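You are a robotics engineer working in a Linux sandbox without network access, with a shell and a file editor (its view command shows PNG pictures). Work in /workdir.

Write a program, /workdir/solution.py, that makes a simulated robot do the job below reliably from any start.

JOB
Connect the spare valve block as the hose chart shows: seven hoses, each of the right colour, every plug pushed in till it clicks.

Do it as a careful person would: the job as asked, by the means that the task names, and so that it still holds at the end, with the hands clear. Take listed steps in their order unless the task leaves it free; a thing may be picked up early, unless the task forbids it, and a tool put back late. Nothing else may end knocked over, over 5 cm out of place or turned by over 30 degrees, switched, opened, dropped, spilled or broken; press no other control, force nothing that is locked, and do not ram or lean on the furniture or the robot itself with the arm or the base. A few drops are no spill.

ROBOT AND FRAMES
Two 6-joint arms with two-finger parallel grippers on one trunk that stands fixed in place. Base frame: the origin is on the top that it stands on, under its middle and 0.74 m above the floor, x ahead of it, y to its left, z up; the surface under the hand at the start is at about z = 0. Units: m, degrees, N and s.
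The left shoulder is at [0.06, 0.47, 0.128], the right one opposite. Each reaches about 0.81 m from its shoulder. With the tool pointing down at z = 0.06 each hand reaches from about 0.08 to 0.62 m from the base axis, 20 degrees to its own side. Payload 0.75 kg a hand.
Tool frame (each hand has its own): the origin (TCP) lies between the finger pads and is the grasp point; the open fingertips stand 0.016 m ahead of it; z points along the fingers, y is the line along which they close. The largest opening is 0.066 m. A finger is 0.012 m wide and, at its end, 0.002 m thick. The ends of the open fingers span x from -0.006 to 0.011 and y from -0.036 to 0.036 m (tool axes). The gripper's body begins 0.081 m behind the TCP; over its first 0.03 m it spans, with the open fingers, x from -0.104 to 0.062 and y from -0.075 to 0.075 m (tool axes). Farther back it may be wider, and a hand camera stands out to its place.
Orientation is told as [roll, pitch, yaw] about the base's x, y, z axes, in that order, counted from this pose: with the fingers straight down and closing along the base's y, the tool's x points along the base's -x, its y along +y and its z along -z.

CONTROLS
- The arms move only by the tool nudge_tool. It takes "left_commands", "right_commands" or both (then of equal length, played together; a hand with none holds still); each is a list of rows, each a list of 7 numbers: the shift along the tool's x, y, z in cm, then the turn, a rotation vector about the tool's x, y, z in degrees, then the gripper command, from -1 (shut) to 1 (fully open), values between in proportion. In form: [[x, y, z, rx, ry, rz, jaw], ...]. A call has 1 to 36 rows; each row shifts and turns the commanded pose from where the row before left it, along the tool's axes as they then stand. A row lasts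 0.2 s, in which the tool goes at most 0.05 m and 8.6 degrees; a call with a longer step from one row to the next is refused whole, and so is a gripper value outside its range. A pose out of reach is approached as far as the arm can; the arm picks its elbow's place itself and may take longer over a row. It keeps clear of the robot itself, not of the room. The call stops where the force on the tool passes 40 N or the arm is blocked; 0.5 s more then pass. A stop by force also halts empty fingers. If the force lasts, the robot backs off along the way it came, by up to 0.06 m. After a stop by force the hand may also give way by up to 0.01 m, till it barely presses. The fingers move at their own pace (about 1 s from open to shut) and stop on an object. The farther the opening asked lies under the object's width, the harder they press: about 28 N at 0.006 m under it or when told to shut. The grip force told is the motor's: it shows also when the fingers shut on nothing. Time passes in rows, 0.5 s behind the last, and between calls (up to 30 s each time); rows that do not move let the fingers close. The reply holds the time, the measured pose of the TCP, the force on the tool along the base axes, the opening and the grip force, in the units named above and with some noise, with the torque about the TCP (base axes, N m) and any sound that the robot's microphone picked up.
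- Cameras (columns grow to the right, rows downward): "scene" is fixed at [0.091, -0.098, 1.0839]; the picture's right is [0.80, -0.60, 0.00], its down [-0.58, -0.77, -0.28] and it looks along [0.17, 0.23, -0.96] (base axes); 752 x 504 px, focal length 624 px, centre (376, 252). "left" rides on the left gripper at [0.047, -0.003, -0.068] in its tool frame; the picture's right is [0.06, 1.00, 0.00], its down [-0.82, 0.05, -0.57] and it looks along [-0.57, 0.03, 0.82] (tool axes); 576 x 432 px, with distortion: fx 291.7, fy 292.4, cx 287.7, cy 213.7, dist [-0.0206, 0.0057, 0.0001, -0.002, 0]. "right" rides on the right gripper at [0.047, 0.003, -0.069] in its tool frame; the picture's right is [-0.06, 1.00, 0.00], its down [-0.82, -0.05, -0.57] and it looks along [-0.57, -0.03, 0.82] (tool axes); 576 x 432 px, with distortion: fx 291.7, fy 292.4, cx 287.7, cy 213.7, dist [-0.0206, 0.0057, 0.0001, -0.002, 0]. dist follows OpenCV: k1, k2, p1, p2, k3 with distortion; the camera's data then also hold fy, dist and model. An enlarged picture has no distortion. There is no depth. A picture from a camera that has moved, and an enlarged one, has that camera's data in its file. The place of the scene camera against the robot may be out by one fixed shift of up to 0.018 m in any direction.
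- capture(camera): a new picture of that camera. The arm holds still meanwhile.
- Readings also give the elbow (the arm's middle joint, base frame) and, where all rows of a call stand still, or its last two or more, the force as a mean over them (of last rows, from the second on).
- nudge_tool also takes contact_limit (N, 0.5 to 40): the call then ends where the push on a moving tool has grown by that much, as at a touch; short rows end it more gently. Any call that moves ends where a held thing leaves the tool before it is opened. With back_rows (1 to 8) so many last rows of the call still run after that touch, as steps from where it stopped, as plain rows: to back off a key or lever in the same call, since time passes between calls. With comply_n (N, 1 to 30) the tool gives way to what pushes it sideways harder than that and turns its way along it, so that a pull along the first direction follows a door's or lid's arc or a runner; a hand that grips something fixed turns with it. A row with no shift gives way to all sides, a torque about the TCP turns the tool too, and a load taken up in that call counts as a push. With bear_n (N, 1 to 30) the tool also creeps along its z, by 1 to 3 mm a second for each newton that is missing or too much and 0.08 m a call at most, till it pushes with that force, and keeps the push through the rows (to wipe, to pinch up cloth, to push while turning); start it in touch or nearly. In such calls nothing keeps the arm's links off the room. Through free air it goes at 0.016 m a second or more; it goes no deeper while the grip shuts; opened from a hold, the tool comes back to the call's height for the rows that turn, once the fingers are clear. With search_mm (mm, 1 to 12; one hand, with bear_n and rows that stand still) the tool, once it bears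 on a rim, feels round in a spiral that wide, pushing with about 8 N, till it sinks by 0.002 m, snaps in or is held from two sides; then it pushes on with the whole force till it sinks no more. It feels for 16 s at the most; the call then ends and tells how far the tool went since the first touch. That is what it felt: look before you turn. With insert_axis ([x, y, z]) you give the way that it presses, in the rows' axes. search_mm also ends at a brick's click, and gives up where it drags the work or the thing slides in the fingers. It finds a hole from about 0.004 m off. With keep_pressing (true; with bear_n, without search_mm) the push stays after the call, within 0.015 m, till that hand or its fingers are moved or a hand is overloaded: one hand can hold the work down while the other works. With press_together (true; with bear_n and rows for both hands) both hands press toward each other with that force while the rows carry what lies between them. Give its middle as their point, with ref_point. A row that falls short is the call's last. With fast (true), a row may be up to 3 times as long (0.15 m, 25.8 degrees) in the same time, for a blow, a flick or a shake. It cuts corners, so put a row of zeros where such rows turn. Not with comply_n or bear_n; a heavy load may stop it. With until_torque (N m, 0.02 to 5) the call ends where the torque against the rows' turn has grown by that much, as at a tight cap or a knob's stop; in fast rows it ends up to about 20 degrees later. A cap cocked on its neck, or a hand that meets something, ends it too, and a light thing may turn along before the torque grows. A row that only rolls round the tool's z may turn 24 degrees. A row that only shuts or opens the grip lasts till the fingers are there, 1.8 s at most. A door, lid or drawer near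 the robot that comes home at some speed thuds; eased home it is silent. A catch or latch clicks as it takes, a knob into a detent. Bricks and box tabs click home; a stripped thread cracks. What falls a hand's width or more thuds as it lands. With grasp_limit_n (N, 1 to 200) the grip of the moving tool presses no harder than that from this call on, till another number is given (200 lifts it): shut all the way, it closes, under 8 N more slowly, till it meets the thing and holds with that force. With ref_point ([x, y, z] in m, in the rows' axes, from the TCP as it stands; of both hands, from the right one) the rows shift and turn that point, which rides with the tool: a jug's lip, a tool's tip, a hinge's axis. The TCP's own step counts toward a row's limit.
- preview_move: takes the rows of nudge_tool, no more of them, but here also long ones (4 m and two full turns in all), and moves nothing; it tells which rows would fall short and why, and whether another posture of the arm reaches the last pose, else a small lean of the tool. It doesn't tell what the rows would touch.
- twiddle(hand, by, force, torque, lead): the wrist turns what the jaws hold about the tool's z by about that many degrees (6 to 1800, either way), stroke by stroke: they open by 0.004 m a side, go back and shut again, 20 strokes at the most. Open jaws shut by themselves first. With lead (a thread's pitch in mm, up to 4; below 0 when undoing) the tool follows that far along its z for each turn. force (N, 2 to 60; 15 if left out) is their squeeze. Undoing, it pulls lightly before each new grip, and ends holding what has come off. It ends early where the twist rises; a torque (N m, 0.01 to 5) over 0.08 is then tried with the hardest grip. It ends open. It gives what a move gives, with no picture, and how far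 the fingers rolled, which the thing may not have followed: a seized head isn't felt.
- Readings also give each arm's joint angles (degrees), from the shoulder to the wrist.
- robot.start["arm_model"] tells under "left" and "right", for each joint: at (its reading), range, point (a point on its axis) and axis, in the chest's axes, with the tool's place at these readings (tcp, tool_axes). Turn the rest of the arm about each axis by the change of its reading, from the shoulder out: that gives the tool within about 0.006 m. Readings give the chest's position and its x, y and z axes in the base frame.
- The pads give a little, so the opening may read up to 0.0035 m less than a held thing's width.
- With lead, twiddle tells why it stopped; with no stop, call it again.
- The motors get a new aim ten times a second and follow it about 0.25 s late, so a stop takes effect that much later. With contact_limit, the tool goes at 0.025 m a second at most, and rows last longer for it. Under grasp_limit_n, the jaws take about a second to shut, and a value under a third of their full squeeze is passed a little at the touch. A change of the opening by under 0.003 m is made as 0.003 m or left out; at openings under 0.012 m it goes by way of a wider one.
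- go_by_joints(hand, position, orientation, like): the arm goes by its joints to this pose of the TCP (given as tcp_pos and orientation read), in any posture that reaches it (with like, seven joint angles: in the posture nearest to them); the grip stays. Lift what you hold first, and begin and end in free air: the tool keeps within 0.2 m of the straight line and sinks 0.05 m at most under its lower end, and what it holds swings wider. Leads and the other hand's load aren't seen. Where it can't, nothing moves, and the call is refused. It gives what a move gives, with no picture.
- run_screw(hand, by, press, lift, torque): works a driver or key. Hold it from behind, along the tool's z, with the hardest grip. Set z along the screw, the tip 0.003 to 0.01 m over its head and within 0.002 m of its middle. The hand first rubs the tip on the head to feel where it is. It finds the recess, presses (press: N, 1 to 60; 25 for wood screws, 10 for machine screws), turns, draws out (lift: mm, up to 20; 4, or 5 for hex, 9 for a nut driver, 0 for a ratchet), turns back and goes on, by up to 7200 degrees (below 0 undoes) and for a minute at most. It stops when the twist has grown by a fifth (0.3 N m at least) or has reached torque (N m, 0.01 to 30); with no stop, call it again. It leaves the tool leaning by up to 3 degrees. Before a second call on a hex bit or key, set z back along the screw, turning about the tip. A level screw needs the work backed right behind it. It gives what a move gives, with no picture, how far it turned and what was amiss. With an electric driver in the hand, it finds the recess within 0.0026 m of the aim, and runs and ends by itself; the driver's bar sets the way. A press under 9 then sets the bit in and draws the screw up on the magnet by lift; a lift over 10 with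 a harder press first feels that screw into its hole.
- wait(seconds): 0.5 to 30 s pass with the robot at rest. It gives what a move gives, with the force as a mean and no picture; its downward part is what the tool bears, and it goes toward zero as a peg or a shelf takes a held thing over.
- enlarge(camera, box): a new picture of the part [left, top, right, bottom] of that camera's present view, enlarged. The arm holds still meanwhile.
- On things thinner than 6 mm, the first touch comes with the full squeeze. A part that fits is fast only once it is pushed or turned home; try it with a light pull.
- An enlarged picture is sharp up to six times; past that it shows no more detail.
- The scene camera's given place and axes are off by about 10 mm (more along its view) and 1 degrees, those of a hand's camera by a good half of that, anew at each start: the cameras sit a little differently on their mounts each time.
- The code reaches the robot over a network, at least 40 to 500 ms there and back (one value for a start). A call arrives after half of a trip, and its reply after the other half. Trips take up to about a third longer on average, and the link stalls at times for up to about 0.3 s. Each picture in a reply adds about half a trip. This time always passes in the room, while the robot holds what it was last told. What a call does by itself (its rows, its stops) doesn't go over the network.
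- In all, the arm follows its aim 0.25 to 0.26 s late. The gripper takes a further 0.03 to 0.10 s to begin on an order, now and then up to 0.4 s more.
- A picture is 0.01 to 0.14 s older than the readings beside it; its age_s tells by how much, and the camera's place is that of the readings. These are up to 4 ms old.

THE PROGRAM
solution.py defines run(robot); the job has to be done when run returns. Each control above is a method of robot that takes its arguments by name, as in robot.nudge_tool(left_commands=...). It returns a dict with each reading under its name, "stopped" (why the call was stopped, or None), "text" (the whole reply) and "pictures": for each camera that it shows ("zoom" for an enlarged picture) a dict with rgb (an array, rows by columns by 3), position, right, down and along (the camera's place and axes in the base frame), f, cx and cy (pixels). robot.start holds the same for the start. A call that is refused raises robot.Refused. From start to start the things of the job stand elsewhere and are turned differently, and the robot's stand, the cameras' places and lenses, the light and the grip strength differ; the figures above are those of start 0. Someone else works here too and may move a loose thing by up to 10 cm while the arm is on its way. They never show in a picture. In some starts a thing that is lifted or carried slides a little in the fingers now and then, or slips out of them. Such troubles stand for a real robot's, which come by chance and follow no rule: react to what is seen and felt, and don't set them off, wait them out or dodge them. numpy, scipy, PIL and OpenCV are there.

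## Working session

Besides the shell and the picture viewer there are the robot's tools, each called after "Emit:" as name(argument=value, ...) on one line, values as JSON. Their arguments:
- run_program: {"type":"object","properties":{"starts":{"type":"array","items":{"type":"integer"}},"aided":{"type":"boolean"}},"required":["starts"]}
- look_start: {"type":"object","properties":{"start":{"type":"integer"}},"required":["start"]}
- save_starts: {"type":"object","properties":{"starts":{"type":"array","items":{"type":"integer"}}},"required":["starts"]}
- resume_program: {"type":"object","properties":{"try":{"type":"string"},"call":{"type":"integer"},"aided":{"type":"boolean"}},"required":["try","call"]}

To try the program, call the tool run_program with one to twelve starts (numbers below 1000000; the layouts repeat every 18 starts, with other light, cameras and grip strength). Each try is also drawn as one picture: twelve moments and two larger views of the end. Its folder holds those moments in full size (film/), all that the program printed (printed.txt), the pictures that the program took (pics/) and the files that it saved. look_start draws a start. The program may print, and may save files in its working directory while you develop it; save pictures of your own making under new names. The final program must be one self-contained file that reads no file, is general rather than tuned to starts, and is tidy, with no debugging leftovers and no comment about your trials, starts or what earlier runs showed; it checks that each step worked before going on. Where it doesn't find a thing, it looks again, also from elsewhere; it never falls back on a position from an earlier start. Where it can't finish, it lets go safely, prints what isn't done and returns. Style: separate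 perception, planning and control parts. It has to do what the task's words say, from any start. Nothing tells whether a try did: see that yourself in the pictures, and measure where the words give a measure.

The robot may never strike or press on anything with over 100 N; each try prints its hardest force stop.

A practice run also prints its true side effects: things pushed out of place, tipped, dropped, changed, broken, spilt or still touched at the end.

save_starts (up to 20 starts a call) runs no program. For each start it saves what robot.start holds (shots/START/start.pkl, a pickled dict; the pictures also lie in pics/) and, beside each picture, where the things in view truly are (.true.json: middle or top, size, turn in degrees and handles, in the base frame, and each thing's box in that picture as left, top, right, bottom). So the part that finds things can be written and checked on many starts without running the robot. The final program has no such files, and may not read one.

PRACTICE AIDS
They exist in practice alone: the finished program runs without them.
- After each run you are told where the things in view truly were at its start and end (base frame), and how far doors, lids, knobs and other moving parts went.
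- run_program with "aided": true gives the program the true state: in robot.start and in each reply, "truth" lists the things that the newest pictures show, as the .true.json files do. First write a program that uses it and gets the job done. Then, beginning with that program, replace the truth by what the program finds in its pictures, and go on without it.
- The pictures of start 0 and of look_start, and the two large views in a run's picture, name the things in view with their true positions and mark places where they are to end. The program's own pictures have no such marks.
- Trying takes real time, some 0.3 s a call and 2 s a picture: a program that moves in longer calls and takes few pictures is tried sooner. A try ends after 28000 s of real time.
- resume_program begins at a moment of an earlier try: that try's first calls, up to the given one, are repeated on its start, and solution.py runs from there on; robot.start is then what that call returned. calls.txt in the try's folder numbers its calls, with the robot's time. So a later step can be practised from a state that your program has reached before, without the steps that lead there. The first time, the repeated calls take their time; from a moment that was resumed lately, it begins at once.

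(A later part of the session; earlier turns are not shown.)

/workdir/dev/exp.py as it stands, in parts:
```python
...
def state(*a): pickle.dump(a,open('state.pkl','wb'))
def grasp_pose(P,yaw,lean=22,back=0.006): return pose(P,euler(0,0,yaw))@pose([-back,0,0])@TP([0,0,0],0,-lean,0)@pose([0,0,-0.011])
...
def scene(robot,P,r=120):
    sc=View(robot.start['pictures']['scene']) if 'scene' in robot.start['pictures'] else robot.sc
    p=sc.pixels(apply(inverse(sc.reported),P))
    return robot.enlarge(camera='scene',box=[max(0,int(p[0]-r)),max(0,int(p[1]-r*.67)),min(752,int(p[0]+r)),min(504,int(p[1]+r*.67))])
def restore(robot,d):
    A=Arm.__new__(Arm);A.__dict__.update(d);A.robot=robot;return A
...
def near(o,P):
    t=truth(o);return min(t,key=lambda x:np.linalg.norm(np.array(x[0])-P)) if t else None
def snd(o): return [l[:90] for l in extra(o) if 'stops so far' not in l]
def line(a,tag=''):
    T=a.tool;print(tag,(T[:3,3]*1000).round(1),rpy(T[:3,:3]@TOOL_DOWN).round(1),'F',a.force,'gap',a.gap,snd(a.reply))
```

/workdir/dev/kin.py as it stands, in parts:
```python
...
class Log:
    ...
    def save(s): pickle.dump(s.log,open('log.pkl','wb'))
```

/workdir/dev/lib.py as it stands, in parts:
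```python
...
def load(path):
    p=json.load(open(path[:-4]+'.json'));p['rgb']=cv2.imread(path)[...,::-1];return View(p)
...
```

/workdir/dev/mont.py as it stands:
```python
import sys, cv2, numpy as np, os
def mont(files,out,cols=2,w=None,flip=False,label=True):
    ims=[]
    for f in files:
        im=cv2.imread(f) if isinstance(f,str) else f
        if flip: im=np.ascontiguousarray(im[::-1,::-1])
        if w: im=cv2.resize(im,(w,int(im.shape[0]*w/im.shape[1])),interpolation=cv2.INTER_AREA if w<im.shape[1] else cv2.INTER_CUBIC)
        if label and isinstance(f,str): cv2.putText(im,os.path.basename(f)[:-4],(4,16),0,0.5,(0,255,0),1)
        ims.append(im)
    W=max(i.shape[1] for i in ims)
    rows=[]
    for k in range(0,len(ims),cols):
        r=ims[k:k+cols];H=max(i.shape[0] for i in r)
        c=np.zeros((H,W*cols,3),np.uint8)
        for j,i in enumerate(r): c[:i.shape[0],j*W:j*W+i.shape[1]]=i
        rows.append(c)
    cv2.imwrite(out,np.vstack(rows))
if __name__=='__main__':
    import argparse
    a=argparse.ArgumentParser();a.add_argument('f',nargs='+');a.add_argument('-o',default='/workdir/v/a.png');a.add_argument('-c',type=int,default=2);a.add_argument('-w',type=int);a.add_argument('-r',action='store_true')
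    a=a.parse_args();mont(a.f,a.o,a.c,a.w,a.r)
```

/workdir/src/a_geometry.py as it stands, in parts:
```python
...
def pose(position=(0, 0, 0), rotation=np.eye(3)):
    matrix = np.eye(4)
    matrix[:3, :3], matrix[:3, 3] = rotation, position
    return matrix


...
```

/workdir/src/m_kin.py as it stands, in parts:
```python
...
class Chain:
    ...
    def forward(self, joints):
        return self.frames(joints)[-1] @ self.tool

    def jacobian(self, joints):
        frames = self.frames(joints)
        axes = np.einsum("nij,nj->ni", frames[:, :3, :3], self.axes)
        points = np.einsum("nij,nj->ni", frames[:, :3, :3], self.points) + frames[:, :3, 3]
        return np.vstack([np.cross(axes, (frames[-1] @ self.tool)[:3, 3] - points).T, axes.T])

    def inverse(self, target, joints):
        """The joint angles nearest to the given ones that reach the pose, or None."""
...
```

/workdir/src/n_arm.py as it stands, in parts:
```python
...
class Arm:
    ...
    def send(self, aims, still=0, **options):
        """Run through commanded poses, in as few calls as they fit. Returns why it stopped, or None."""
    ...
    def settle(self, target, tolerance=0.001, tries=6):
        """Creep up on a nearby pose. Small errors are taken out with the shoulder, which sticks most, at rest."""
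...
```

```bash
cd /workdir; cat src/m_kin.py src/n_arm.py dev/lib.py dev/exp.py; cat solution.py
```

```text
# ----------------------------------------------------------------------------
# Control: one arm
# ----------------------------------------------------------------------------

MOVING_JOINTS = [0, 1, 3, 4, 5, 6]
SHOULDER = 1
FULL_GAP = 0.066


class Chain:
    """Forward and inverse kinematics from the robot's own arm model."""

    def __init__(self, start, side):
        model = start["arm_model"][side]
        chest = pose(start["chest position"], Rotation.from_matrix(np.transpose(start["chest axes"])).as_matrix())
        self.rest = np.radians(model["at"])[MOVING_JOINTS]
        self.limits = np.radians(model["range"])[MOVING_JOINTS]
        self.points = apply(chest, model["point"])[MOVING_JOINTS]
        self.axes = np.array([unit(chest[:3, :3] @ model["axis"][j]) for j in MOVING_JOINTS])
        self.cross = np.array([np.cross(np.eye(3), axis) for axis in self.axes])
        self.tool = chest @ pose(model["tcp"], Rotation.from_matrix(np.transpose(model["tool_axes"])).as_matrix())

    def frames(self, joints):
        frames = [np.eye(4)]
        for angle, cross, point in zip(joints - self.rest, self.cross, self.points):
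            rotation = np.eye(3) + np.sin(angle) * cross + (1 - np.cos(angle)) * cross @ cross
            frames.append(frames[-1] @ pose(point - rotation @ point, rotation))
        return np.array(frames[1:])

    def forward(self, joints):
        return self.frames(joints)[-1] @ self.tool

    def jacobian(self, joints):
        frames = self.frames(joints)
        axes = np.einsum("nij,nj->ni", frames[:, :3, :3], self.axes)
        points = np.einsum("nij,nj->ni", frames[:, :3, :3], self.points) + frames[:, :3, 3]
        return np.vstack([np.cross(axes, (frames[-1] @ self.tool)[:3, 3] - points).T, axes.T])

    def inverse(self, target, joints):
        """The joint angles nearest to the given ones that reach the pose, or None."""
        for _ in range(40):
            error = difference(target, self.forward(joints))
            if np.abs(error).max() < 1e-5:
                return joints
            jacobian = self.jacobian(joints)
            step = np.linalg.solve(jacobian.T @ jacobian + 1e-5 * np.eye(6), jacobian.T @ error)
            joints = joints + step * min(1.0, 0.4 / np.abs(step).max())
        return None

    def margin(self, joints):
        """How far, in degrees, the nearest joint is from its limit."""
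        return np.degrees(np.minimum(joints - self.limits[:, 0], self.limits[:, 1] - joints).min())


def between(start, end, shift, degrees):
    """Evenly spaced poses after the start up to the end, in steps no longer than those given."""
    six = difference(end, start)
    count = max(1, int(np.ceil(max(np.linalg.norm(six[:3]) / shift, np.degrees(np.linalg.norm(six[3:])) / degrees))))
    return [pose(start[:3, 3] + six[:3] * t, turn(six[3:] * t) @ start[:3, :3]) for t in np.arange(1, count + 1) / count]


class OutOfReach(Exception):
    pass


class Arm:
    """Moves one arm in true coordinates: it allows for joint offsets and for friction in the joints."""

    def __init__(self, robot, side):
        self.robot, self.side = robot, side
        self.sign = 1.0 if side == "left" else -1.0
        self.chain = Chain(robot.start, side)
        self.offsets = np.zeros(6)
        self.mount_error = np.zeros(6)
        self.jaw = 1.0
        self.joints = self.chain.rest
        self._read(robot.start)
        self.aim = self.chain.forward(self.joints)
        self.moving = np.zeros(6)
        camera = View(robot.start["pictures"][side]).reported
        self.given_mount = pose([0.047, -0.003 * self.sign, -0.0686], self.aim[:3, :3].T @ camera[:3, :3])
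        self.camera_bias = camera[:3, 3] - (self.aim @ self.given_mount)[:3, 3]

    def _read(self, reply):
        def own(name):
            return np.array(reply[f"{self.side}_{name}"], float)
        coarse = np.radians(own("joint angles"))[MOVING_JOINTS]
        read = pose(own("tcp_pos"), euler(*own("orientation")) @ TOOL_DOWN)
        weights = np.array([1e4] * 3 + [1e3] * 3)
        rows = np.vstack([self.chain.jacobian(coarse) * weights[:, None], np.eye(6) * 1e3])
        misfit = np.r_[difference(read, self.chain.forward(coarse)) * weights, np.zeros(6)]
        self.joints = coarse + np.linalg.lstsq(rows, misfit, rcond=None)[0]
        self.force, self.gap = own("force"), float(own("finger_gap"))
        self.reply = reply

    @property
    def tool(self):
        return self.chain.forward(self.joints + self.offsets)

    @property
    def mount(self):
        return self.given_mount @ small_pose(self.mount_error)

    def look(self, box=None):
        """A new picture from the hand's camera, with the joint angles and the camera pose that go with it."""
        if box is None:
            view = View(self.robot.capture(camera=self.side)["pictures"][self.side])
        else:
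            view = View(self.robot.enlarge(camera=self.side, box=[int(b) for b in box])["pictures"]["zoom"])
        read = pose(-self.camera_bias) @ view.reported @ inverse(self.given_mount)
        joints = self.chain.inverse(read, self.joints)
        view.joints = self.joints = self.joints if joints is None else joints
        view.camera = self.tool @ self.mount
        return view

    def solve(self, waypoints, shift=0.03, degrees=6.0, joints=None):
        """Joint readings along straight lines through the waypoints; raises OutOfReach."""
        joints = (self.joints if joints is None else joints) + self.offsets
        here, path = self.chain.forward(joints), []
        for waypoint in waypoints:
            for here in between(here, waypoint, shift, degrees):
                joints = self.chain.inverse(here, joints)
                if joints is None or self.chain.margin(joints - self.offsets) < 2.0:
                    raise OutOfReach(f"the {self.side} arm cannot reach {here[:3, 3].round(3)}")
                path.append(joints - self.offsets)
        return path

    def lag(self, joints, moving):
        """How far each joint's command has to lead it so that it moves in the given sense."""
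        reach = np.linalg.norm((self.chain.forward(joints)[:3, 3] - self.chain.points[0])[:2])
        forward = np.array([0.12, 0.75, 0.35, 0.35, 0.3, 0.15])
        backward = np.array([0.12, max(0.3, 3.7 * reach - 0.55), 0.4, 0.05, 0.35, 0.15])
        return np.radians(np.where(moving > 0, forward, backward) * moving)

    def send(self, aims, still=0, **options):
        """Run through commanded poses, in as few calls as they fit. Returns why it stopped, or None."""
        rows = []
        for target in list(aims) + [aims[-1] if aims else self.aim] * still:
            for aim in between(self.aim, target, 0.048, 8.4):
                step = inverse(self.aim) @ aim
                rows.append([*(step[:3, 3] * 100).tolist(), *np.degrees(turn_vector(step[:3, :3])).tolist(), self.jaw])
                self.aim = aim
        for first in range(0, len(rows), 36):
            self._read(self.robot.nudge_tool(**{f"{self.side}_commands": rows[first:first + 36]}, **options))
            if self.reply["stopped"]:
                self.aim, self.moving = self.chain.forward(self.joints), np.zeros(6)
                return self.reply["stopped"]
        return None

    def follow(self, path, still=0, **options):
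        """Run along a path of joint readings, leading each joint by its friction."""
        aims, last = [], self.joints
        for joints in path:
            self.moving = np.where(np.abs(joints - last) > np.radians(0.1), np.sign(joints - last), self.moving)
            aims.append(self.chain.forward(joints + self.lag(joints, self.moving)))
            last = joints
        return self.send(aims, still, **options)

    def move(self, *waypoints, shift=0.03, degrees=6.0, still=0, **options):
        return self.follow(self.solve(waypoints, shift, degrees), still, **options)

    def settle(self, target, tolerance=0.001, tries=6):
        """Creep up on a nearby pose. Small errors are taken out with the shoulder, which sticks most, at rest."""
        for _ in range(tries):
            error = difference(target, self.tool)
            if np.linalg.norm(error[:3]) < tolerance and np.linalg.norm(error[3:]) < np.radians(1.5):
                return True
            weights = np.array([1.0] * 3 + [0.03] * 3)
            jacobian = self.chain.jacobian(self.joints + self.offsets) * weights[:, None]
            step = np.linalg.lstsq(jacobian, error * weights, rcond=None)[0]
            if abs(step[SHOULDER]) < np.radians(0.7):
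                jacobian[:, SHOULDER] = 0.0
                step = np.linalg.lstsq(jacobian, error * weights, rcond=None)[0]
            command = self.chain.inverse(self.aim, self.joints)
            lead = (self.joints if command is None else command) - self.joints
            sense = np.where(np.abs(step) > np.radians(0.03), np.sign(step), 0.0)
            needed = 0.7 * self.lag(self.joints, sense)
            lead = np.where(sense * (needed - lead) > 0, needed, lead)
            if sense[SHOULDER] == 0:
                lead[SHOULDER] = np.clip(lead[SHOULDER], np.radians(-0.8), np.radians(0.2))
            self.moving = np.where(sense != 0, sense, self.moving)
            if self.send([self.chain.forward(self.joints + step + lead)], still=1):
                return False
        return np.linalg.norm(difference(target, self.tool)[:3]) < tolerance

    def grip(self, gap):
        self.jaw = float(np.clip(2 * gap / FULL_GAP - 1, -1, 1))
        self.send([], still=1)


class Calibration:
    """Fits an arm's joint offsets, its camera's mount and the block's place to its views of the block."""

    SPREAD = np.r_[1e-4, np.radians([0.7, 1.0, 2.5, 2.5, 2.5]), [0.004] * 3, np.radians([0.5] * 3), 0.1, 0.1, 0.001, 0.3]

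    def __init__(self, arm):
        self.arm, self.sightings = arm, []
        self.values, self.block = np.zeros(16), None

    def _block(self, values):
        return pose(self.first + values[12:15], turn(UP * values[15]))

    def _misfit(self, scaled):
        values, arm = scaled * self.SPREAD, self.arm
        mount, block = arm.given_mount @ small_pose(values[6:12]), self._block(values)
        weights = np.array([1 / 0.0006] * 3 + [1 / np.radians(0.25)] * 3)
        errors = [difference(arm.chain.forward(joints + values[:6]) @ mount @ seen, block) * weights
                  for joints, seen in self.sightings]
        return np.concatenate([e / (1 + e @ e / 60) ** 0.25 for e in errors] + [scaled])

    def add(self, view, seen):
        if not self.sightings:
            self.first = np.r_[(view.camera @ seen)[:2, 3], LOWER_ROW_HEIGHT]
        self.sightings.append((view.joints, seen))
        self.values = least_squares(self._misfit, self.values / self.SPREAD, max_nfev=15).x * self.SPREAD
        self.arm.offsets, self.arm.mount_error = self.values[:6], self.values[6:12]
        self.block = self._block(self.values)


import glob,json,pickle,sys,os,time
sys.path.insert(0,'/workdir/dev')
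for _f in sorted(glob.glob('/workdir/src/[a-y]_*.py')): exec(compile(open(_f).read(),_f,'exec'))
from mont import mont
from plot import plot,grid
np.set_printoptions(precision=4,suppress=True,linewidth=160)
def load(path):
    p=json.load(open(path[:-4]+'.json'));p['rgb']=cv2.imread(path)[...,::-1];return View(p)
def bgr(v): return np.ascontiguousarray(np.clip(v.rgb if hasattr(v,'rgb') else v,0,255).astype(np.uint8)[...,::-1])
def rpy(R): return Rotation.from_matrix(R).as_euler('xyz',degrees=True)
def drawblock(im,v,B,good=()):
    for m in MARKS:
        p=v.pixels(apply(B,m.centre))
        if v.shows(p): cv2.circle(im,tuple(np.round(p*8).astype(int)),16,(0,255,0) if m in good else (0,0,255),-1,cv2.LINE_AA,3)
    return im
from lib import *
from kin import Log
def TP(p,r=0,pi=0,y=0): return pose(p,euler(r,pi,y)@TOOL_DOWN)
def show(a,tag=''):
    T=a.tool;print(tag,a.reply['time_s'],T[:3,3],rpy(T[:3,:3]@TOOL_DOWN).round(1),'F',a.force,'gap',a.gap,a.reply['stopped'],extra(a.reply))
def extra(o): return [l for l in o['text'].split('\n') if not l.startswith(('left_','right_','time_s','chest','left joints','right joints','truth'))]
def calibrate(A):
    s=A.sign;c=Calibration(A)
    for y in (0.0,0.04,-0.04):
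        A.move(TP([0.22,y,0.13],0,-30,0),still=2);v=A.look();r=find_block(v)
        if r: break
    c.add(v,r[0])
    for p,e in [([-0.10,0.0,0.16],[0,-5,0]),([-0.14,0.12,0.10],[0,-15,-35]),([-0.10,0.0,0.08],[-20,-30,0]),([-0.12,0.02,0.07],[10,-35,20])]:
        A.move(c.block@TP([p[0],p[1]*s,p[2]],e[0]*s,e[1],e[2]*s),still=2);v=A.look()
        g=inverse(v.camera)@c.block;r=find_block(v) or track_block(v,g)
        if r and len(r[1])>=14:
            d=difference(r[0],g);print('cal',len(r[1]),(d[:3]*1000).round(1),np.degrees(d[3:]).round(1));c.add(v,r[0])
    print(A.side,'offs',np.degrees(A.offsets).round(1),'mount',A.mount_error,'block',c.block[:3,3],rpy(c.block[:3,:3]))
    return c
def plugs(o): return [t for t in o['truth'] if t['name']=='hose plug'] if isinstance(o['truth'],list) else [t for t in o['truth']['things'] if t['name']=='hose plug']
def state(*a): pickle.dump(a,open('state.pkl','wb'))
def grasp_pose(P,yaw,lean=22,back=0.006): return pose(P,euler(0,0,yaw))@pose([-back,0,0])@TP([0,0,0],0,-lean,0)@pose([0,0,-0.011])
def truth(o):
    t=o['truth'];t=t if isinstance(t,list) else t['things']
    return [(x['centre'],x['yaw'],x['tilt']) for x in t if x['name']=='hose plug']
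def scene(robot,P,r=120):
    sc=View(robot.start['pictures']['scene']) if 'scene' in robot.start['pictures'] else robot.sc
    p=sc.pixels(apply(inverse(sc.reported),P))
    return robot.enlarge(camera='scene',box=[max(0,int(p[0]-r)),max(0,int(p[1]-r*.67)),min(752,int(p[0]+r)),min(504,int(p[1]+r*.67))])
def restore(robot,d):
    A=Arm.__new__(Arm);A.__dict__.update(d);A.robot=robot;return A
def keep(A): return {k:v for k,v in A.__dict__.items() if k!='robot'}
def near(o,P):
    t=truth(o);return min(t,key=lambda x:np.linalg.norm(np.array(x[0])-P)) if t else None
def snd(o): return [l[:90] for l in extra(o) if 'stops so far' not in l]
def line(a,tag=''):
    T=a.tool;print(tag,(T[:3,3]*1000).round(1),rpy(T[:3,:3]@TOOL_DOWN).round(1),'F',a.force,'gap',a.gap,snd(a.reply))
import sys;sys.path.insert(0,'/workdir/dev')
from exp import *
def run(robot):
    robot=Log(robot)
    try: main(robot)
    finally: robot.save()
K=np.array([200,250,300,100,250,10.])
def main(robot):
    d,B,robot.sc=pickle.load(open('/workdir/runs/009_start14/state.pkl','rb'));L=restore(robot,d)
    H=B@pose(PORTS['1'])@grasp_pose([-0.02,0.0015,0],0)
    L.settle(pose([-0.006,0,0.001])@H,0.001,8);line(L)
    P=[0.39,0.088,0.03]
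    for i in range(4):
        L.send([pose([0.002,0,0])@L.aim],still=1)
    qc=L.chain.inverse(L.aim,L.joints);J=L.chain.jacobian(L.joints)
    L.send([L.chain.forward(qc+J[:3].T@np.array([f,0,0])/K) for f in range(3,22,3)],still=2);line(L,'pushed');print('    ',near(scene(robot,P,40),P))
    L.send([L.chain.forward(L.joints)],still=2);line(L,'relaxed')
    L.grip(0.022);line(L,'open');print('    ',near(scene(robot,P,40),P))
    T=pose([-0.021,0,0])@L.tool
    L.move(T,shift=0.005);L.settle(T,0.001,4);line(L,'back');print('    ',near(scene(robot,P,40),P))
    L.grip(0.0085);line(L,'closed');print('    ',near(scene(robot,P,40),P));L.look([208,110,368,270])
    L.move(pose([0.005,0,0])@T,shift=0.002);line(L,'fwd');print('    ',near(scene(robot,P,40),P))
    qc=L.chain.inverse(L.aim,L.joints)
    for i in range(16):
        J=L.chain.jacobian(L.joints)
        qc=qc+J[:3].T@np.array([3,0,0])/K
        L.send([L.chain.forward(qc)],still=1);line(L,i);print('    ',near(scene(robot,P,40),P))
        if L.reply['stopped'] or snd(L.reply): break
    L.look([208,110,368,270])
```

```bash
cd /workdir; ls runs/013_start14 runs/013_start14/* | head -80; cat runs/013_start14/printed.txt | cut -c1-220; tail -30 runs/013_start14/calls.txt | cut -c1-200
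```

```text
runs/013_start14/calls.txt
runs/013_start14/film.png
runs/013_start14/log.pkl
runs/013_start14/printed.txt
runs/013_start14/solution.py

runs/013_start14:
calls.txt
film
film.png
log.pkl
pics
printed.txt
solution.py

runs/013_start14/film:
00_50s.png
01_55s.png
02_55s.png
03_62s.png
04_67s.png
05_67s.png
06_73s.png
07_73s.png
08_78s.png
09_84s.png
10_84s.png
11_85s.png

runs/013_start14/pics:
045_zoom.json
045_zoom.png
053_zoom.json
053_zoom.png
056_zoom.json
056_zoom.png
063_zoom.json
063_zoom.png
066_zoom.json
066_zoom.png
067_zoom.json
067_zoom.png
069_zoom.json
069_zoom.png
071_zoom.json
071_zoom.png
073_zoom.json
073_zoom.png
075_zoom.json
075_zoom.png
078_zoom.json
078_zoom.png
080_zoom.json
080_zoom.png
082_zoom.json
082_zoom.png
084_zoom.json
084_zoom.png
086_zoom.json
086_zoom.png
089_zoom.json
089_zoom.png
091_zoom.json
091_zoom.png
093_zoom.json
093_zoom.png
095_zoom.json
095_zoom.png
097_zoom.json
097_zoom.png
100_zoom.json
100_zoom.png
102_zoom.json
102_zoom.png
103_zoom.json
103_zoom.png
 [366.7  89.3  43.3] [ -0.7 -22.2   0.5] F [-7.4  8.6  0.2] gap 0.0144 []
pushed [376.6  88.9  44.7] [ -1.2 -22.    1. ] F [-22.2  11.3  -2.6] gap 0.0144 []
     ([0.394, 0.087, 0.034], 90.0, 89)
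relaxed [376.7  88.5  44.6] [ -1.2 -22.    1. ] F [-2.   1.3 -0.3] gap 0.0144 []
open [376.8  88.6  44.7] [ -1.2 -22.    0.9] F [-1.5  1.6 -0.1] gap 0.0214 []
     ([0.394, 0.087, 0.034], 90.0, 89)
back [355.3  90.7  42.7] [ -0.5 -21.4   1.1] F [ 4.7 -9.3 -1.1] gap 0.0214 []
     ([0.394, 0.087, 0.034], 90.0, 89)
closed [355.2  91.   42.7] [ -0.5 -21.4   1. ] F [ 1.  -2.1 -3.7] gap 0.009 []
     ([0.394, 0.087, 0.034], 89.0, 89)
fwd [361.4  88.5  47.4] [ -1.3 -22.    1. ] F [-2.9  3.8 -4. ] gap 0.009 []
     ([0.394, 0.087, 0.034], 89.0, 89)
0 [361.8  87.7  47.9] [ -1.6 -22.2   1.1] F [-2.8 -2.3 -3.8] gap 0.009 []
     ([0.394, 0.087, 0.034], 89.0, 89)
1 [361.9  87.4  48.3] [ -1.6 -22.2   1. ] F [-9.7  5.5 -6.6] gap 0.009 []
     ([0.394, 0.087, 0.034], 90.0, 89)
2 [362.   87.2  48.5] [ -1.7 -22.2   1.3] F [-7.1 -2.7 -4.7] gap 0.009 []
     ([0.394, 0.087, 0.035], 90.0, 89)
3 [362.1  87.   48.8] [ -1.8 -22.2   1.3] F [-12.1   2.5  -4.8] gap 0.0093 []
     ([0.394, 0.087, 0.035], 90.0, 88)
4 [362.2  86.5  49.2] [ -2.  -22.2   1.4] F [-9.  -7.5 -0.4] gap 0.0093 []
     ([0.394, 0.087, 0.035], 91.0, 88)
5 [362.1  86.5  49.4] [ -2.2 -22.1   1.8] F [-16.3   3.   -6. ] gap 0.0093 []
     ([0.394, 0.087, 0.035], 91.0, 88)
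6 [362.2  86.7  49.6] [ -2.2 -22.1   1.9] F [-15.3  -4.6  -2.3] gap 0.0093 []
     ([0.394, 0.087, 0.035], 91.0, 88)
7 [362.4  86.7  49.9] [ -2.2 -22.2   1.8] F [-18.3  -2.4  -3.7] gap 0.0093 []
     ([0.394, 0.087, 0.035], 91.0, 87)
8 [362.6  86.7  50. ] [ -2.4 -22.1   2.2] F [-21.3  -1.6  -2.3] gap 0.0093 []
     ([0.394, 0.087, 0.035], 91.0, 87)
9 [362.8  86.7  50.3] [ -2.4 -22.2   2.1] F [-24.7   2.5  -4.3] gap 0.0093 []
     ([0.394, 0.087, 0.035], 91.0, 87)
10 [363.1  86.9  50.4] [ -2.3 -22.1   2. ] F [-31.4   8.   -5.3] gap 0.0093 []
     ([0.394, 0.087, 0.035], 91.0, 87)
11 [363.3  86.8  50.7] [ -2.4 -22.1   2.2] F [-30.8   4.2  -5.3] gap 0.0093 []
     ([0.394, 0.087, 0.035], 90.0, 87)
12 [363.4  86.8  51.3] [ -2.4 -22.1   2.3] F [-31.1   1.2  -3.2] gap 0.0096 []
     ([0.394, 0.087, 0.035], 90.0, 87)
13 [363.5  86.6  51.6] [ -2.4 -22.2   2.2] F [-33.5   0.6  -4.5] gap 0.0096 []
     ([0.394, 0.087, 0.035], 91.0, 86)
14 [363.   86.3  51.6] [ -2.4 -21.9   2.4] F [-0.1 -3.  -0.3] gap 0.0093 ['stopped in row 2 (left hand): the force on the tool passed its limit at 40 N (the readings']
     ([0.395, 0.087, 0.035], 91.0, 86)
58 69.5 s enlarge
59 70.5 s nudge_tool
60 70.5 s enlarge
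61 71.6 s nudge_tool
62 71.6 s enlarge
63 72.7 s nudge_tool
64 72.7 s enlarge
65 73.8 s nudge_tool
66 73.8 s enlarge
67 74.9 s nudge_tool
68 75.0 s enlarge
69 76.0 s nudge_tool
70 76.0 s enlarge
71 77.1 s nudge_tool
72 77.1 s enlarge
73 78.2 s nudge_tool
74 78.2 s enlarge
75 79.3 s nudge_tool
76 79.3 s enlarge
77 80.4 s nudge_tool
78 80.4 s enlarge
79 81.5 s nudge_tool
80 81.5 s enlarge
81 82.6 s nudge_tool
82 82.6 s enlarge
83 83.7 s nudge_tool
84 83.8 s enlarge
85 84.9 s nudge_tool
86 85.0 s enlarge
87 85.1 s enlarge
```

View /workdir/runs/013_start14/film.png

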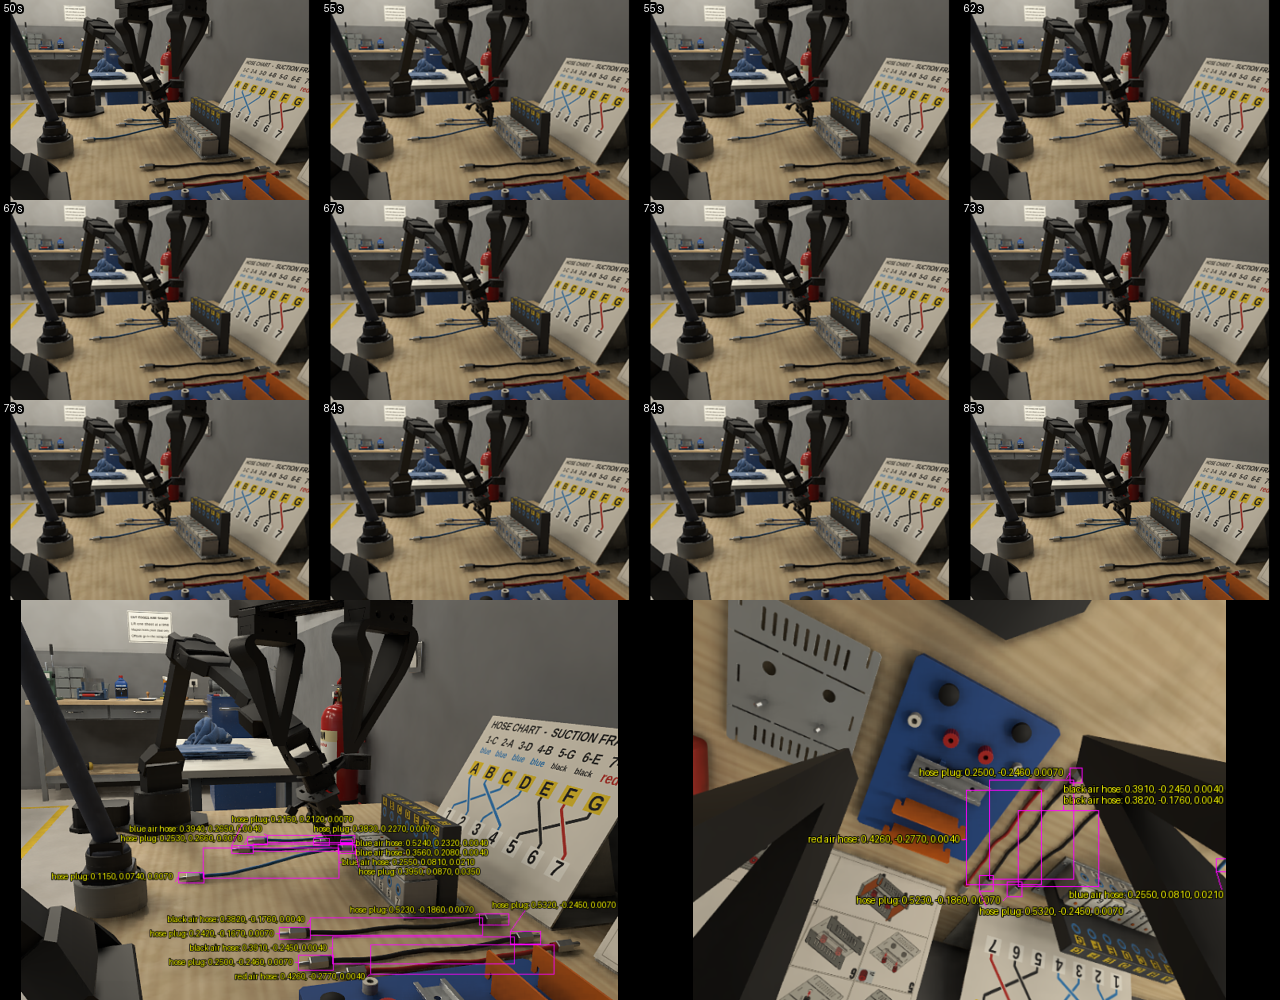

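```bash
cd /workdir; python dev/mont.py runs/013_start14/pics/045_zoom.png runs/013_start14/pics/056_zoom.png runs/013_start14/pics/066_zoom.png runs/013_start14/pics/067_zoom.png runs/013_start14/pics/102_zoom.png runs/013_start14/pics/103_zoom.png -c 2 -w 700; cat shots/14/*/*scene*true.json | head -c 1500; ls shots/14 shots/14/*
```

```text
{"time_s": 0.0, "things": [{"name": "blue air hose", "centre": [0.524, 0.232, 0.004], "corners": [[0.401, 0.228, 0.007], [0.401, 0.228, 0.007], [0.647, 0.236, 0.007], [0.647, 0.236, 0.007]], "top_z": 0.007, "box": [393, 302, 417, 306]}, {"name": "hose plug", "centre": [0.383, 0.227, 0.007], "size": [0.016, 0.014, 0.04], "yaw": -88.0, "tilt": 90, "foot_top_z": [0.0, 0.014], "box": [368, 300, 393, 309]}, {"name": "hose plug", "centre": [0.665, 0.236, 0.007], "size": [0.016, 0.014, 0.04], "yaw": -88.0, "tilt": 90, "foot_top_z": [0.0, 0.014]}, {"name": "blue air hose", "centre": [0.394, 0.265, 0.004], "corners": [[0.271, 0.266, 0.007], [0.271, 0.266, 0.007], [0.517, 0.265, 0.007], [0.517, 0.265, 0.007]], "top_z": 0.007, "box": [310, 296, 420, 305]}, {"name": "hose plug", "centre": [0.253, 0.266, 0.007], "size": [0.016, 0.014, 0.04], "yaw": -90.0, "tilt": 90, "foot_top_z": [0.0, 0.014], "box": [285, 298, 310, 308]}, {"name": "hose plug", "centre": [0.535, 0.265, 0.007], "size": [0.016, 0.014, 0.04], "yaw": -90.0, "tilt": 90, "foot_top_z": [0.0, 0.014]}, {"name": "blue air hose", "centre": [0.356, 0.207, 0.004], "corners": [[0.233, 0.21, 0.007], [0.479, 0.204, 0.007], [0.479, 0.204, 0.007], [0.233, 0.21, 0.007]], "top_z": 0.007, "box": [292, 307, 417, 316]}, {"name": "hose plug", "centre": [0.215, 0.211, 0.007], "size": [0.016, 0.014, 0.04], "yaw": -92.0, "tilt": 90, "foot_top_z": [0.0, 0.014], "box": [265, 309, 292, 319]}, {"name": "hose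 plug", "centre": [0.497, 0.203, 0.007], "sishots/14/start.pkl

shots/14:
pics
start.pkl

shots/14/pics:
000_left.json
000_left.png
000_left.true.json
000_right.json
000_right.png
000_right.true.json
000_scene.json
000_scene.png
000_scene.true.json
```

View /workdir/v/a.png

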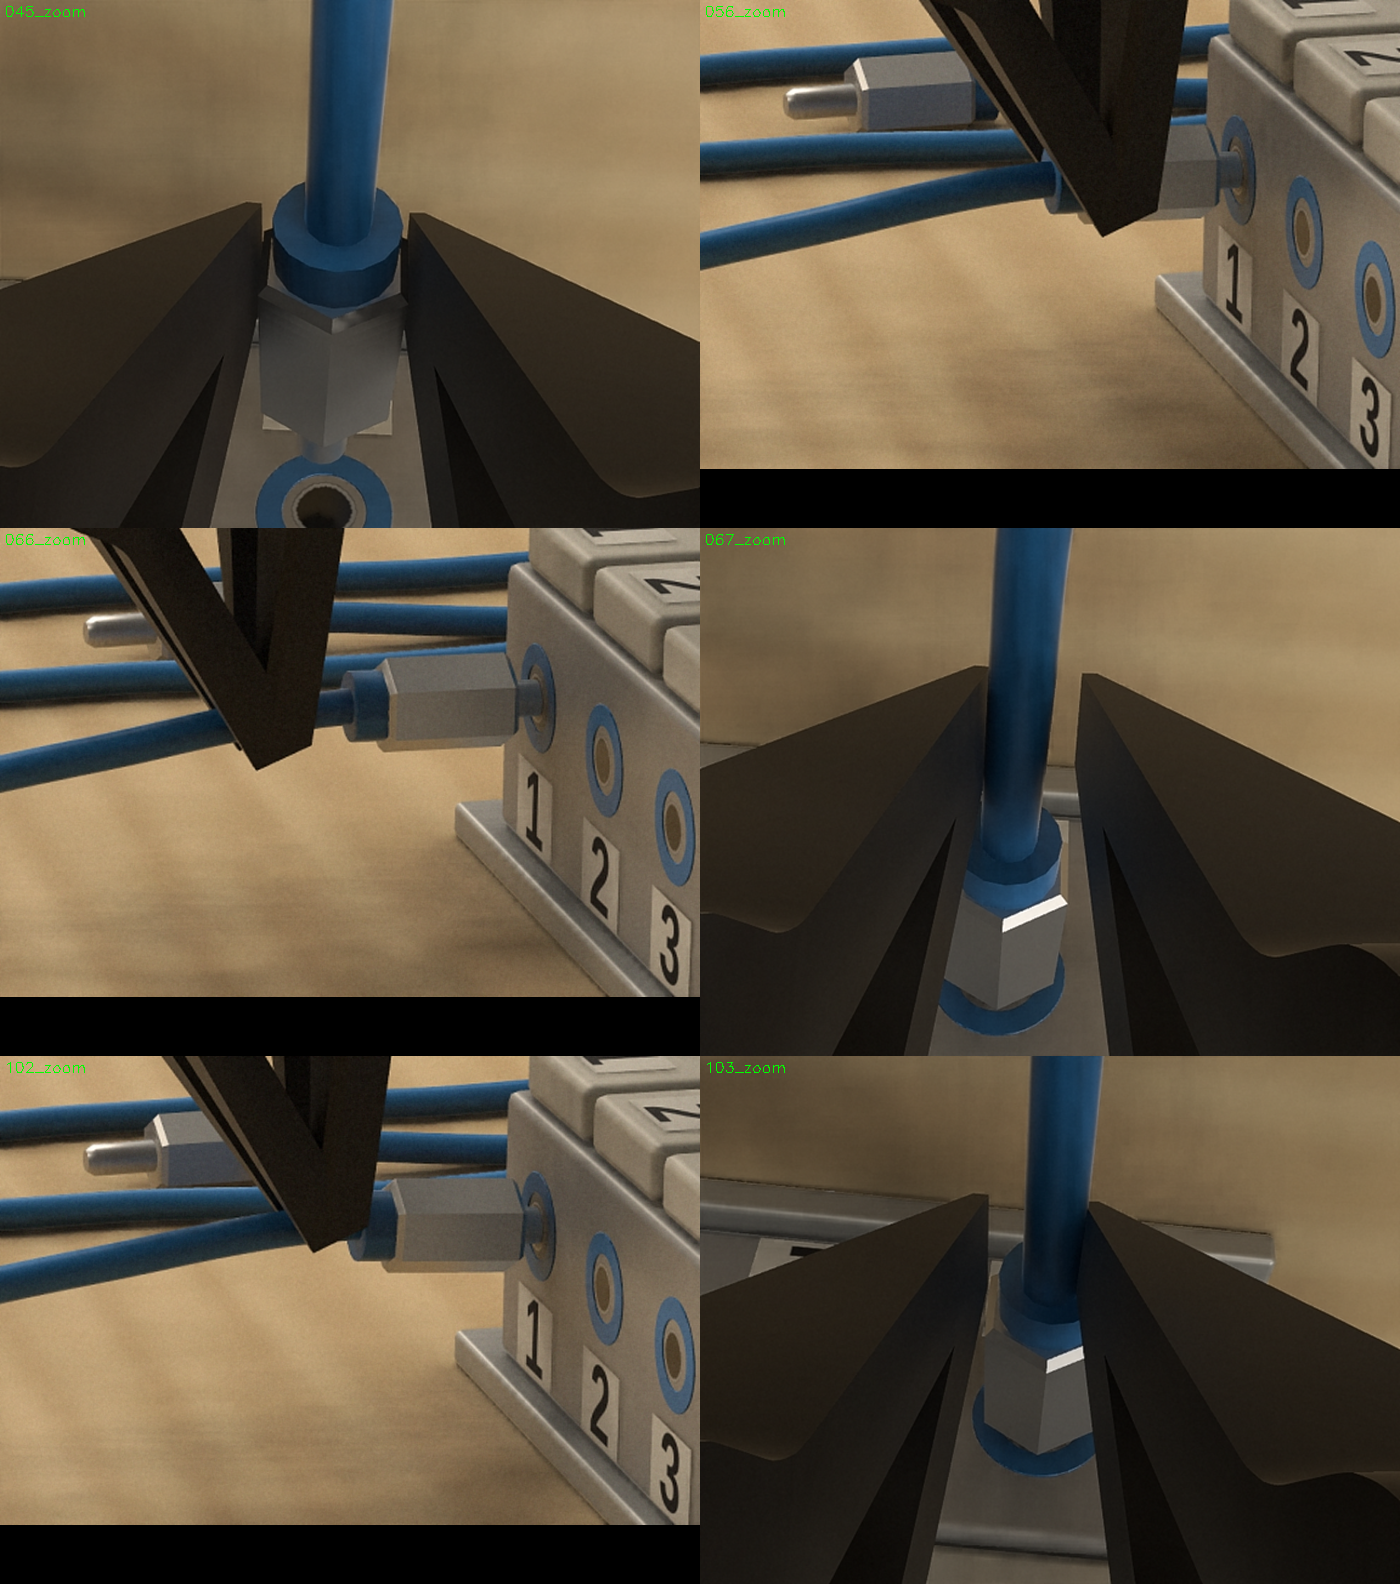

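```bash
cd /workdir; cat dev/kin.py | head -40; python - <<'E'
import pickle,glob
for r in sorted(glob.glob('runs/01*/log.pkl')):
    L=pickle.load(open(r,'rb'))
    keys=set()
    for e in L:
        o=e[-1] if isinstance(e,(list,tuple)) else e
        keys|=set(o.keys())
    print(r,len(L),keys)
print(L[3])
E
```

```text
import numpy as np, pickle, atexit
from scipy.spatial.transform import Rotation as Rot
J6=[0,1,3,4,5,6]
class Kin:
    def __init__(s,start,name):
        m=start['arm_model'][name]
        s.at=np.radians(m['at'])[J6]; s.pt=np.array(m['point'])[J6]+start['chest position']
        ax=np.array(m['axis'])[J6]; s.ax=ax/np.linalg.norm(ax,axis=1)[:,None]
        s.tcp=np.array(m['tcp'])+start['chest position']; s.R=Rot.from_matrix(np.array(m['tool_axes']).T).as_matrix()
        s.rng=np.radians(m['range'])[J6]
    def fk(s,q,jac=False):
        R=np.eye(3);t=np.zeros(3);A=[];P=[]
        for i in range(6):
            A.append(R@s.ax[i]);P.append(R@s.pt[i]+t)
            Ri=Rot.from_rotvec(s.ax[i]*(q[i]-s.at[i])).as_matrix()
            t=t+R@(s.pt[i]-Ri@s.pt[i]);R=R@Ri
        p=R@s.tcp+t
        if not jac: return p,R@s.R
        A=np.array(A);P=np.array(P)
        return p,R@s.R,np.vstack([np.cross(A,p-P).T,A.T])
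    def ik(s,p,R,q):
        q=np.array(q,float)
        for _ in range(50):
            pp,RR,J=s.fk(q,True)
            e=np.r_[p-pp,Rot.from_matrix(R@RR.T).as_rotvec()]
            if np.abs(e).max()<1e-7: break
            d=np.linalg.solve(J.T@J+1e-6*np.eye(6),J.T@e)
            q+=d*min(1,0.3/np.abs(d).max())
        return q
class Log:
    def __init__(s,robot):
        s._r=robot;s.log=[('start',{},s.strip(robot.start))];s.start=robot.start;s.Refused=robot.Refused
    @staticmethod
    def strip(o):
        o=dict(o);o['pictures']={c:{k:v for k,v in p.items() if k!='rgb'} for c,p in o.get('pictures',{}).items()};return o
    def __getattr__(s,n):
        def f(**k):
            o=getattr(s._r,n)(**k);s.log.append((n,k,s.strip(o)));return o
        return f
    def save(s): pickle.dump(s.log,open('log.pkl','wb'))
runs/010_start14/log.pkl 12 {'right_joint angles', 'the left tool went since the first touch', 'truth', 'right_force', 'right_tcp_pos', 'stopped', 'left_tcp_pos', 'left_grip_force', 'text', 'left_ft_torque', 'stopped in row 3 (left hand)', '2.71 times; it has an f, cx and cy of its own', 'pictures', 'chest position', 'right_grip_force', 'left_orientation', 'left_elbow', 'right_elbow', 'right_mean force', 'time_s', 'left_mean force', 'right_ft_torque', 'chest axes', 'arm_model', 'left_finger_gap', '9.33 times; it has an f, cx and cy of its own', 'right_orientation', "left joints allow a turn about the tool's z of", 'left_joint angles', 'left_force', 'stops so far', 'right_finger_gap'}
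runs/011_start14/log.pkl 35 {'right_joint angles', '9.40 times; it has an f, cx and cy of its own', 'truth', 'right_force', 'right_tcp_pos', 'stopped', 'left_tcp_pos', 'left_grip_force', 'text', 'left_ft_torque', '2.71 times; it has an f, cx and cy of its own', 'pictures', 'chest position', 'right_grip_force', 'left_orientation', 'left_elbow', 'right_elbow', 'time_s', 'right_ft_torque', 'chest axes', 'arm_model', 'left_finger_gap', 'right_orientation', "left joints allow a turn about the tool's z of", 'left_joint angles', 'left_force', 'right_finger_gap'}
runs/012_start14/log.pkl 35 {'right_joint angles', '9.40 times; it has an f, cx and cy of its own', 'truth', 'right_force', 'right_tcp_pos', 'stopped', 'left_tcp_pos', 'left_grip_force', 'text', 'left_ft_torque', '2.71 times; it has an f, cx and cy of its own', 'pictures', 'chest position', 'right_grip_force', 'left_orientation', 'left_elbow', 'right_elbow', 'time_s', 'right_ft_torque', 'chest axes', 'arm_model', 'left_finger_gap', 'right_orientation', "left joints allow a turn about the tool's z of", 'left_joint angles', 'left_force', 'right_finger_gap'}
runs/013_start14/log.pkl 53 {'right_joint angles', '9.40 times; it has an f, cx and cy of its own', 'truth', 'right_force', 'stopped in row 2 (left hand)', 'right_tcp_pos', 'stopped', 'left_tcp_pos', 'left_grip_force', 'text', 'left_ft_torque', '2.71 times; it has an f, cx and cy of its own', 'pictures', 'chest position', 'right_grip_force', 'left_orientation', 'left_elbow', 'right_elbow', 'right_mean force', 'time_s', 'left_mean force', 'right_ft_torque', 'chest axes', 'arm_model', 'left_finger_gap', 'right_orientation', "left joints allow a turn about the tool's z of", 'left_joint angles', 'left_force', 'stops so far', 'right_finger_gap'}
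('nudge_tool', {'left_commands': [[-0.18518301456633135, -0.0026978062775254164, 0.07549816525859732, 0.0, 0.0, 0.0, -1.0], [0.0, 0.0, 0.0, 0.0, 0.0, 0.0, -1.0]]}, {'stopped': None, 'text': "time_s: 53.3\nleft_tcp_pos: [0.3695, 0.0825, 0.0466]\nleft_orientation: [-3.4, -22.1, 2.3]\nleft_force: [-9.4, 14.1, -0.8]\nleft_ft_torque: [-0.12, -0.11, -0.03]\nleft_finger_gap: 0.0144\nleft_grip_force: 32.6\nleft_joint angles: [58.3, 25.1, 0.0, 93.3, -23.0, 49.6, 73.0]\nleft_elbow: [0.155, 0.316, 0.3741]\nright_tcp_pos: [0.1959, -0.4529, 0.2984]\nright_orientation: [1.0, -0.1, 30.2]\nright_force: [0.9, 0.8, 0.0]\nright_ft_torque: [-0.04, -0.02, 0.02]\nright_finger_gap: 0.0659\nright_grip_force: 0.0\nright_joint angles: [5.8, -39.4, 0.0, 109.9, 1.0, 109.9, -24.2]\nright_elbow: [-0.084, -0.485, 0.3979]\nleft joints allow a turn about the tool's z of: [240.0, -100.0]\nchest position: [-0.0001, 0.0, 0.128]\nchest axes: [[1.0, 0.0, 0.0], [0.0, 1.0, 0.0], [0.0, 0.0, 1.0]]", 'time_s': 53.3, 'left_tcp_pos': [0.3695, 0.0825, 0.0466], 'left_orientation': [-3.4, -22.1, 2.3], 'left_force': [-9.4, 14.1, -0.8], 'left_ft_torque': [-0.12, -0.11, -0.03], 'left_finger_gap': 0.0144, 'left_grip_force': 32.6, 'left_joint angles': [58.3, 25.1, 0.0, 93.3, -23.0, 49.6, 73.0], 'left_elbow': [0.155, 0.316, 0.3741], 'right_tcp_pos': [0.1959, -0.4529, 0.2984], 'right_orientation': [1.0, -0.1, 30.2], 'right_force': [0.9, 0.8, 0.0], 'right_ft_torque': [-0.04, -0.02, 0.02], 'right_finger_gap': 0.0659, 'right_grip_force': 0.0, 'right_joint angles': [5.8, -39.4, 0.0, 109.9, 1.0, 109.9, -24.2], 'right_elbow': [-0.084, -0.485, 0.3979], "left joints allow a turn about the tool's z of": [240.0, -100.0], 'chest position': [-0.0001, 0.0, 0.128], 'chest axes': [[1.0, 0.0, 0.0], [0.0, 1.0, 0.0], [0.0, 0.0, 1.0]], 'truth':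 [{'name': 'blue air hose', 'centre': [0.524, 0.232, 0.004], 'corners': [[0.401, 0.228, 0.007], [0.401, 0.228, 0.007], [0.647, 0.236, 0.007], [0.647, 0.236, 0.007]], 'top_z': 0.007}, {'name': 'hose plug', 'centre': [0.383, 0.227, 0.007], 'size': [0.016, 0.014, 0.04], 'yaw': -88.0, 'tilt': 90, 'foot_top_z': [0.0, 0.014]}, {'name': 'blue air hose', 'centre': [0.394, 0.265, 0.004], 'corners': [[0.271, 0.266, 0.007], [0.271, 0.266, 0.007], [0.517, 0.265, 0.007], [0.517, 0.265, 0.007]], 'top_z': 0.007}, {'name': 'hose plug', 'centre': [0.253, 0.266, 0.007], 'size': [0.016, 0.014, 0.04], 'yaw': -90.0, 'tilt': 90, 'foot_top_z': [0.0, 0.014]}, {'name': 'blue air hose', 'centre': [0.356, 0.208, 0.004], 'corners': [[0.233, 0.211, 0.007], [0.479, 0.204, 0.007], [0.479, 0.204, 0.007], [0.233, 0.211, 0.007]], 'top_z': 0.007}, {'name': 'hose plug', 'centre': [0.215, 0.212, 0.007], 'size': [0.016, 0.014, 0.04], 'yaw': -92.0, 'tilt': 90, 'foot_top_z': [0.0, 0.014]}, {'name': 'blue air hose', 'centre': [0.247, 0.082, 0.017], 'corners': [[0.125, 0.074, 0.007], [0.125, 0.074, 0.007], [0.369, 0.086, 0.035], [0.369, 0.086, 0.035]], 'top_z': 0.035}, {'name': 'hose plug', 'centre': [0.387, 0.086, 0.035], 'size': [0.016, 0.014, 0.04], 'yaw': 90.0, 'tilt': 90, 'foot_top_z': [0.028, 0.042]}, {'name': 'hose plug', 'centre': [0.107, 0.073, 0.007], 'size': [0.016, 0.014, 0.04], 'yaw': 95.0, 'tilt': 89, 'foot_top_z': [0.0, 0.014]}, {'name': 'black air hose', 'centre': [0.382, -0.176, 0.004], 'corners': [[0.26, -0.168, 0.007], [0.505, -0.185, 0.007], [0.505, -0.185, 0.007], [0.26, -0.168, 0.007]], 'top_z': 0.007}, {'name': 'hose plug', 'centre': [0.242, -0.167, 0.007], 'size': [0.016, 0.014, 0.04], 'yaw': -94.0, 'tilt': 90, 'foot_top_z': [0.0, 0.014]}, {'name': 'hose plug', 'centre': [0.523, -0.186, 0.007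], 'size': [0.016, 0.014, 0.04], 'yaw': -94.0, 'tilt': 90, 'foot_top_z': [0.0, 0.014]}, {'name': 'black air hose', 'centre': [0.391, -0.245, 0.004], 'corners': [[0.268, -0.246, 0.007], [0.268, -0.246, 0.007], [0.514, -0.245, 0.007], [0.514, -0.245, 0.007]], 'top_z': 0.007}, {'name': 'hose plug', 'centre': [0.25, -0.246, 0.007], 'size': [0.016, 0.014, 0.04], 'yaw': -90.0, 'tilt': 90, 'foot_top_z': [0.0, 0.014]}, {'name': 'hose plug', 'centre': [0.532, -0.245, 0.007], 'size': [0.016, 0.014, 0.04], 'yaw': -90.0, 'tilt': 90, 'foot_top_z': [0.0, 0.014]}, {'name': 'red air hose', 'centre': [0.426, -0.277, 0.004], 'corners': [[0.303, -0.278, 0.007], [0.303, -0.278, 0.007], [0.549, -0.276, 0.007], [0.549, -0.276, 0.007]], 'top_z': 0.007}], 'pictures': {}})
```

```bash
cd /workdir; cat > solution.py <<'E'
import sys;sys.path.insert(0,'/workdir/dev')
from exp import *
def run(robot):
    robot=Log(robot)
    try: main(robot)
    finally: robot.save()
K=np.array([200,250,300,100,250,10.])
def main(robot):
    d,B,robot.sc=pickle.load(open('/workdir/runs/009_start14/state.pkl','rb'));L=restore(robot,d)
    H=B@pose(PORTS['1'])@grasp_pose([-0.02,0.0015,0],0)
    L.settle(pose([-0.006,0,0.001])@H,0.001,8);line(L)
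    P=[0.39,0.088,0.03]
    for i in range(4):
        L.send([pose([0.002,0,0])@L.aim],still=1)
    qc=L.chain.inverse(L.aim,L.joints);J=L.chain.jacobian(L.joints)
    L.send([L.chain.forward(qc+J[:3].T@np.array([f,0,0])/K) for f in range(3,25,3)],still=4);line(L,'pushed');print('    ',near(scene(robot,P,40),P))
    L.send([L.chain.forward(L.joints)],still=2);line(L,'relaxed');print('    ',near(L.reply,P))
    qc=L.joints.copy()
    for i in range(14):
        J=L.chain.jacobian(L.joints)
        qc=qc+J[:3].T@np.array([-3,0,0])/K
        L.send([L.chain.forward(qc)],still=2);line(L,i);print('    ',near(L.reply,P))
        if L.reply['stopped'] or snd(L.reply): break
    scene(robot,P,40)
E
python - <<'E'
import pickle
L=pickle.load(open('/workdir/runs/010_start14/log.pkl','rb'))
for n,k,o in L[1:]:
    print(n,{a:b for a,b in k.items() if 'comm' not in a},[l for l in o['text'].split('\n') if not l.startswith(('right','chest'))] if 'search_mm' in k else '')
E
```

```text
nudge_tool {} 
nudge_tool {} 
nudge_tool {} 
nudge_tool {} 
enlarge {'camera': 'scene', 'box': [358, 293, 438, 347]} 
enlarge {'camera': 'left', 'box': [208, 110, 368, 270]} 
nudge_tool {'bear_n': 25, 'search_mm': 4, 'insert_axis': [-0.9271838545667876, 1.4404668671565578e-19, 0.37460659341591207]} ['time_s: 62.4', 'left_tcp_pos: [0.3857, 0.0836, 0.0416]', 'left_orientation: [-3.4, -19.8, 0.8]', 'left_force: [7.5, -10.8, 1.5]', 'left_mean force: [-17.81, 10.84, 3.44]', 'left_ft_torque: [0.29, 0.24, 0.14]', 'left_finger_gap: 0.0128', 'left_grip_force: 32.6', 'left_joint angles: [55.5, 27.2, 0.0, 90.4, -18.9, 49.9, 66.4]', 'left_elbow: [0.1681, 0.3131, 0.368]', "left joints allow a turn about the tool's z of: [240.0, -100.0]", 'the left tool went since the first touch: [0.0125, 0.0002, -0.0032]', 'stops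 so far: 1, the hardest at 40 N', 'stopped in row 3 (left hand): the force on the tool passed its limit at 40 N (the readings are from after the stop); the commanded pose is now the measured one']
enlarge {'camera': 'scene', 'box': [358, 293, 438, 347]} 
enlarge {'camera': 'left', 'box': [208, 110, 368, 270]} 
nudge_tool {} 
enlarge {'camera': 'scene', 'box': [358, 293, 438, 347]} 
```

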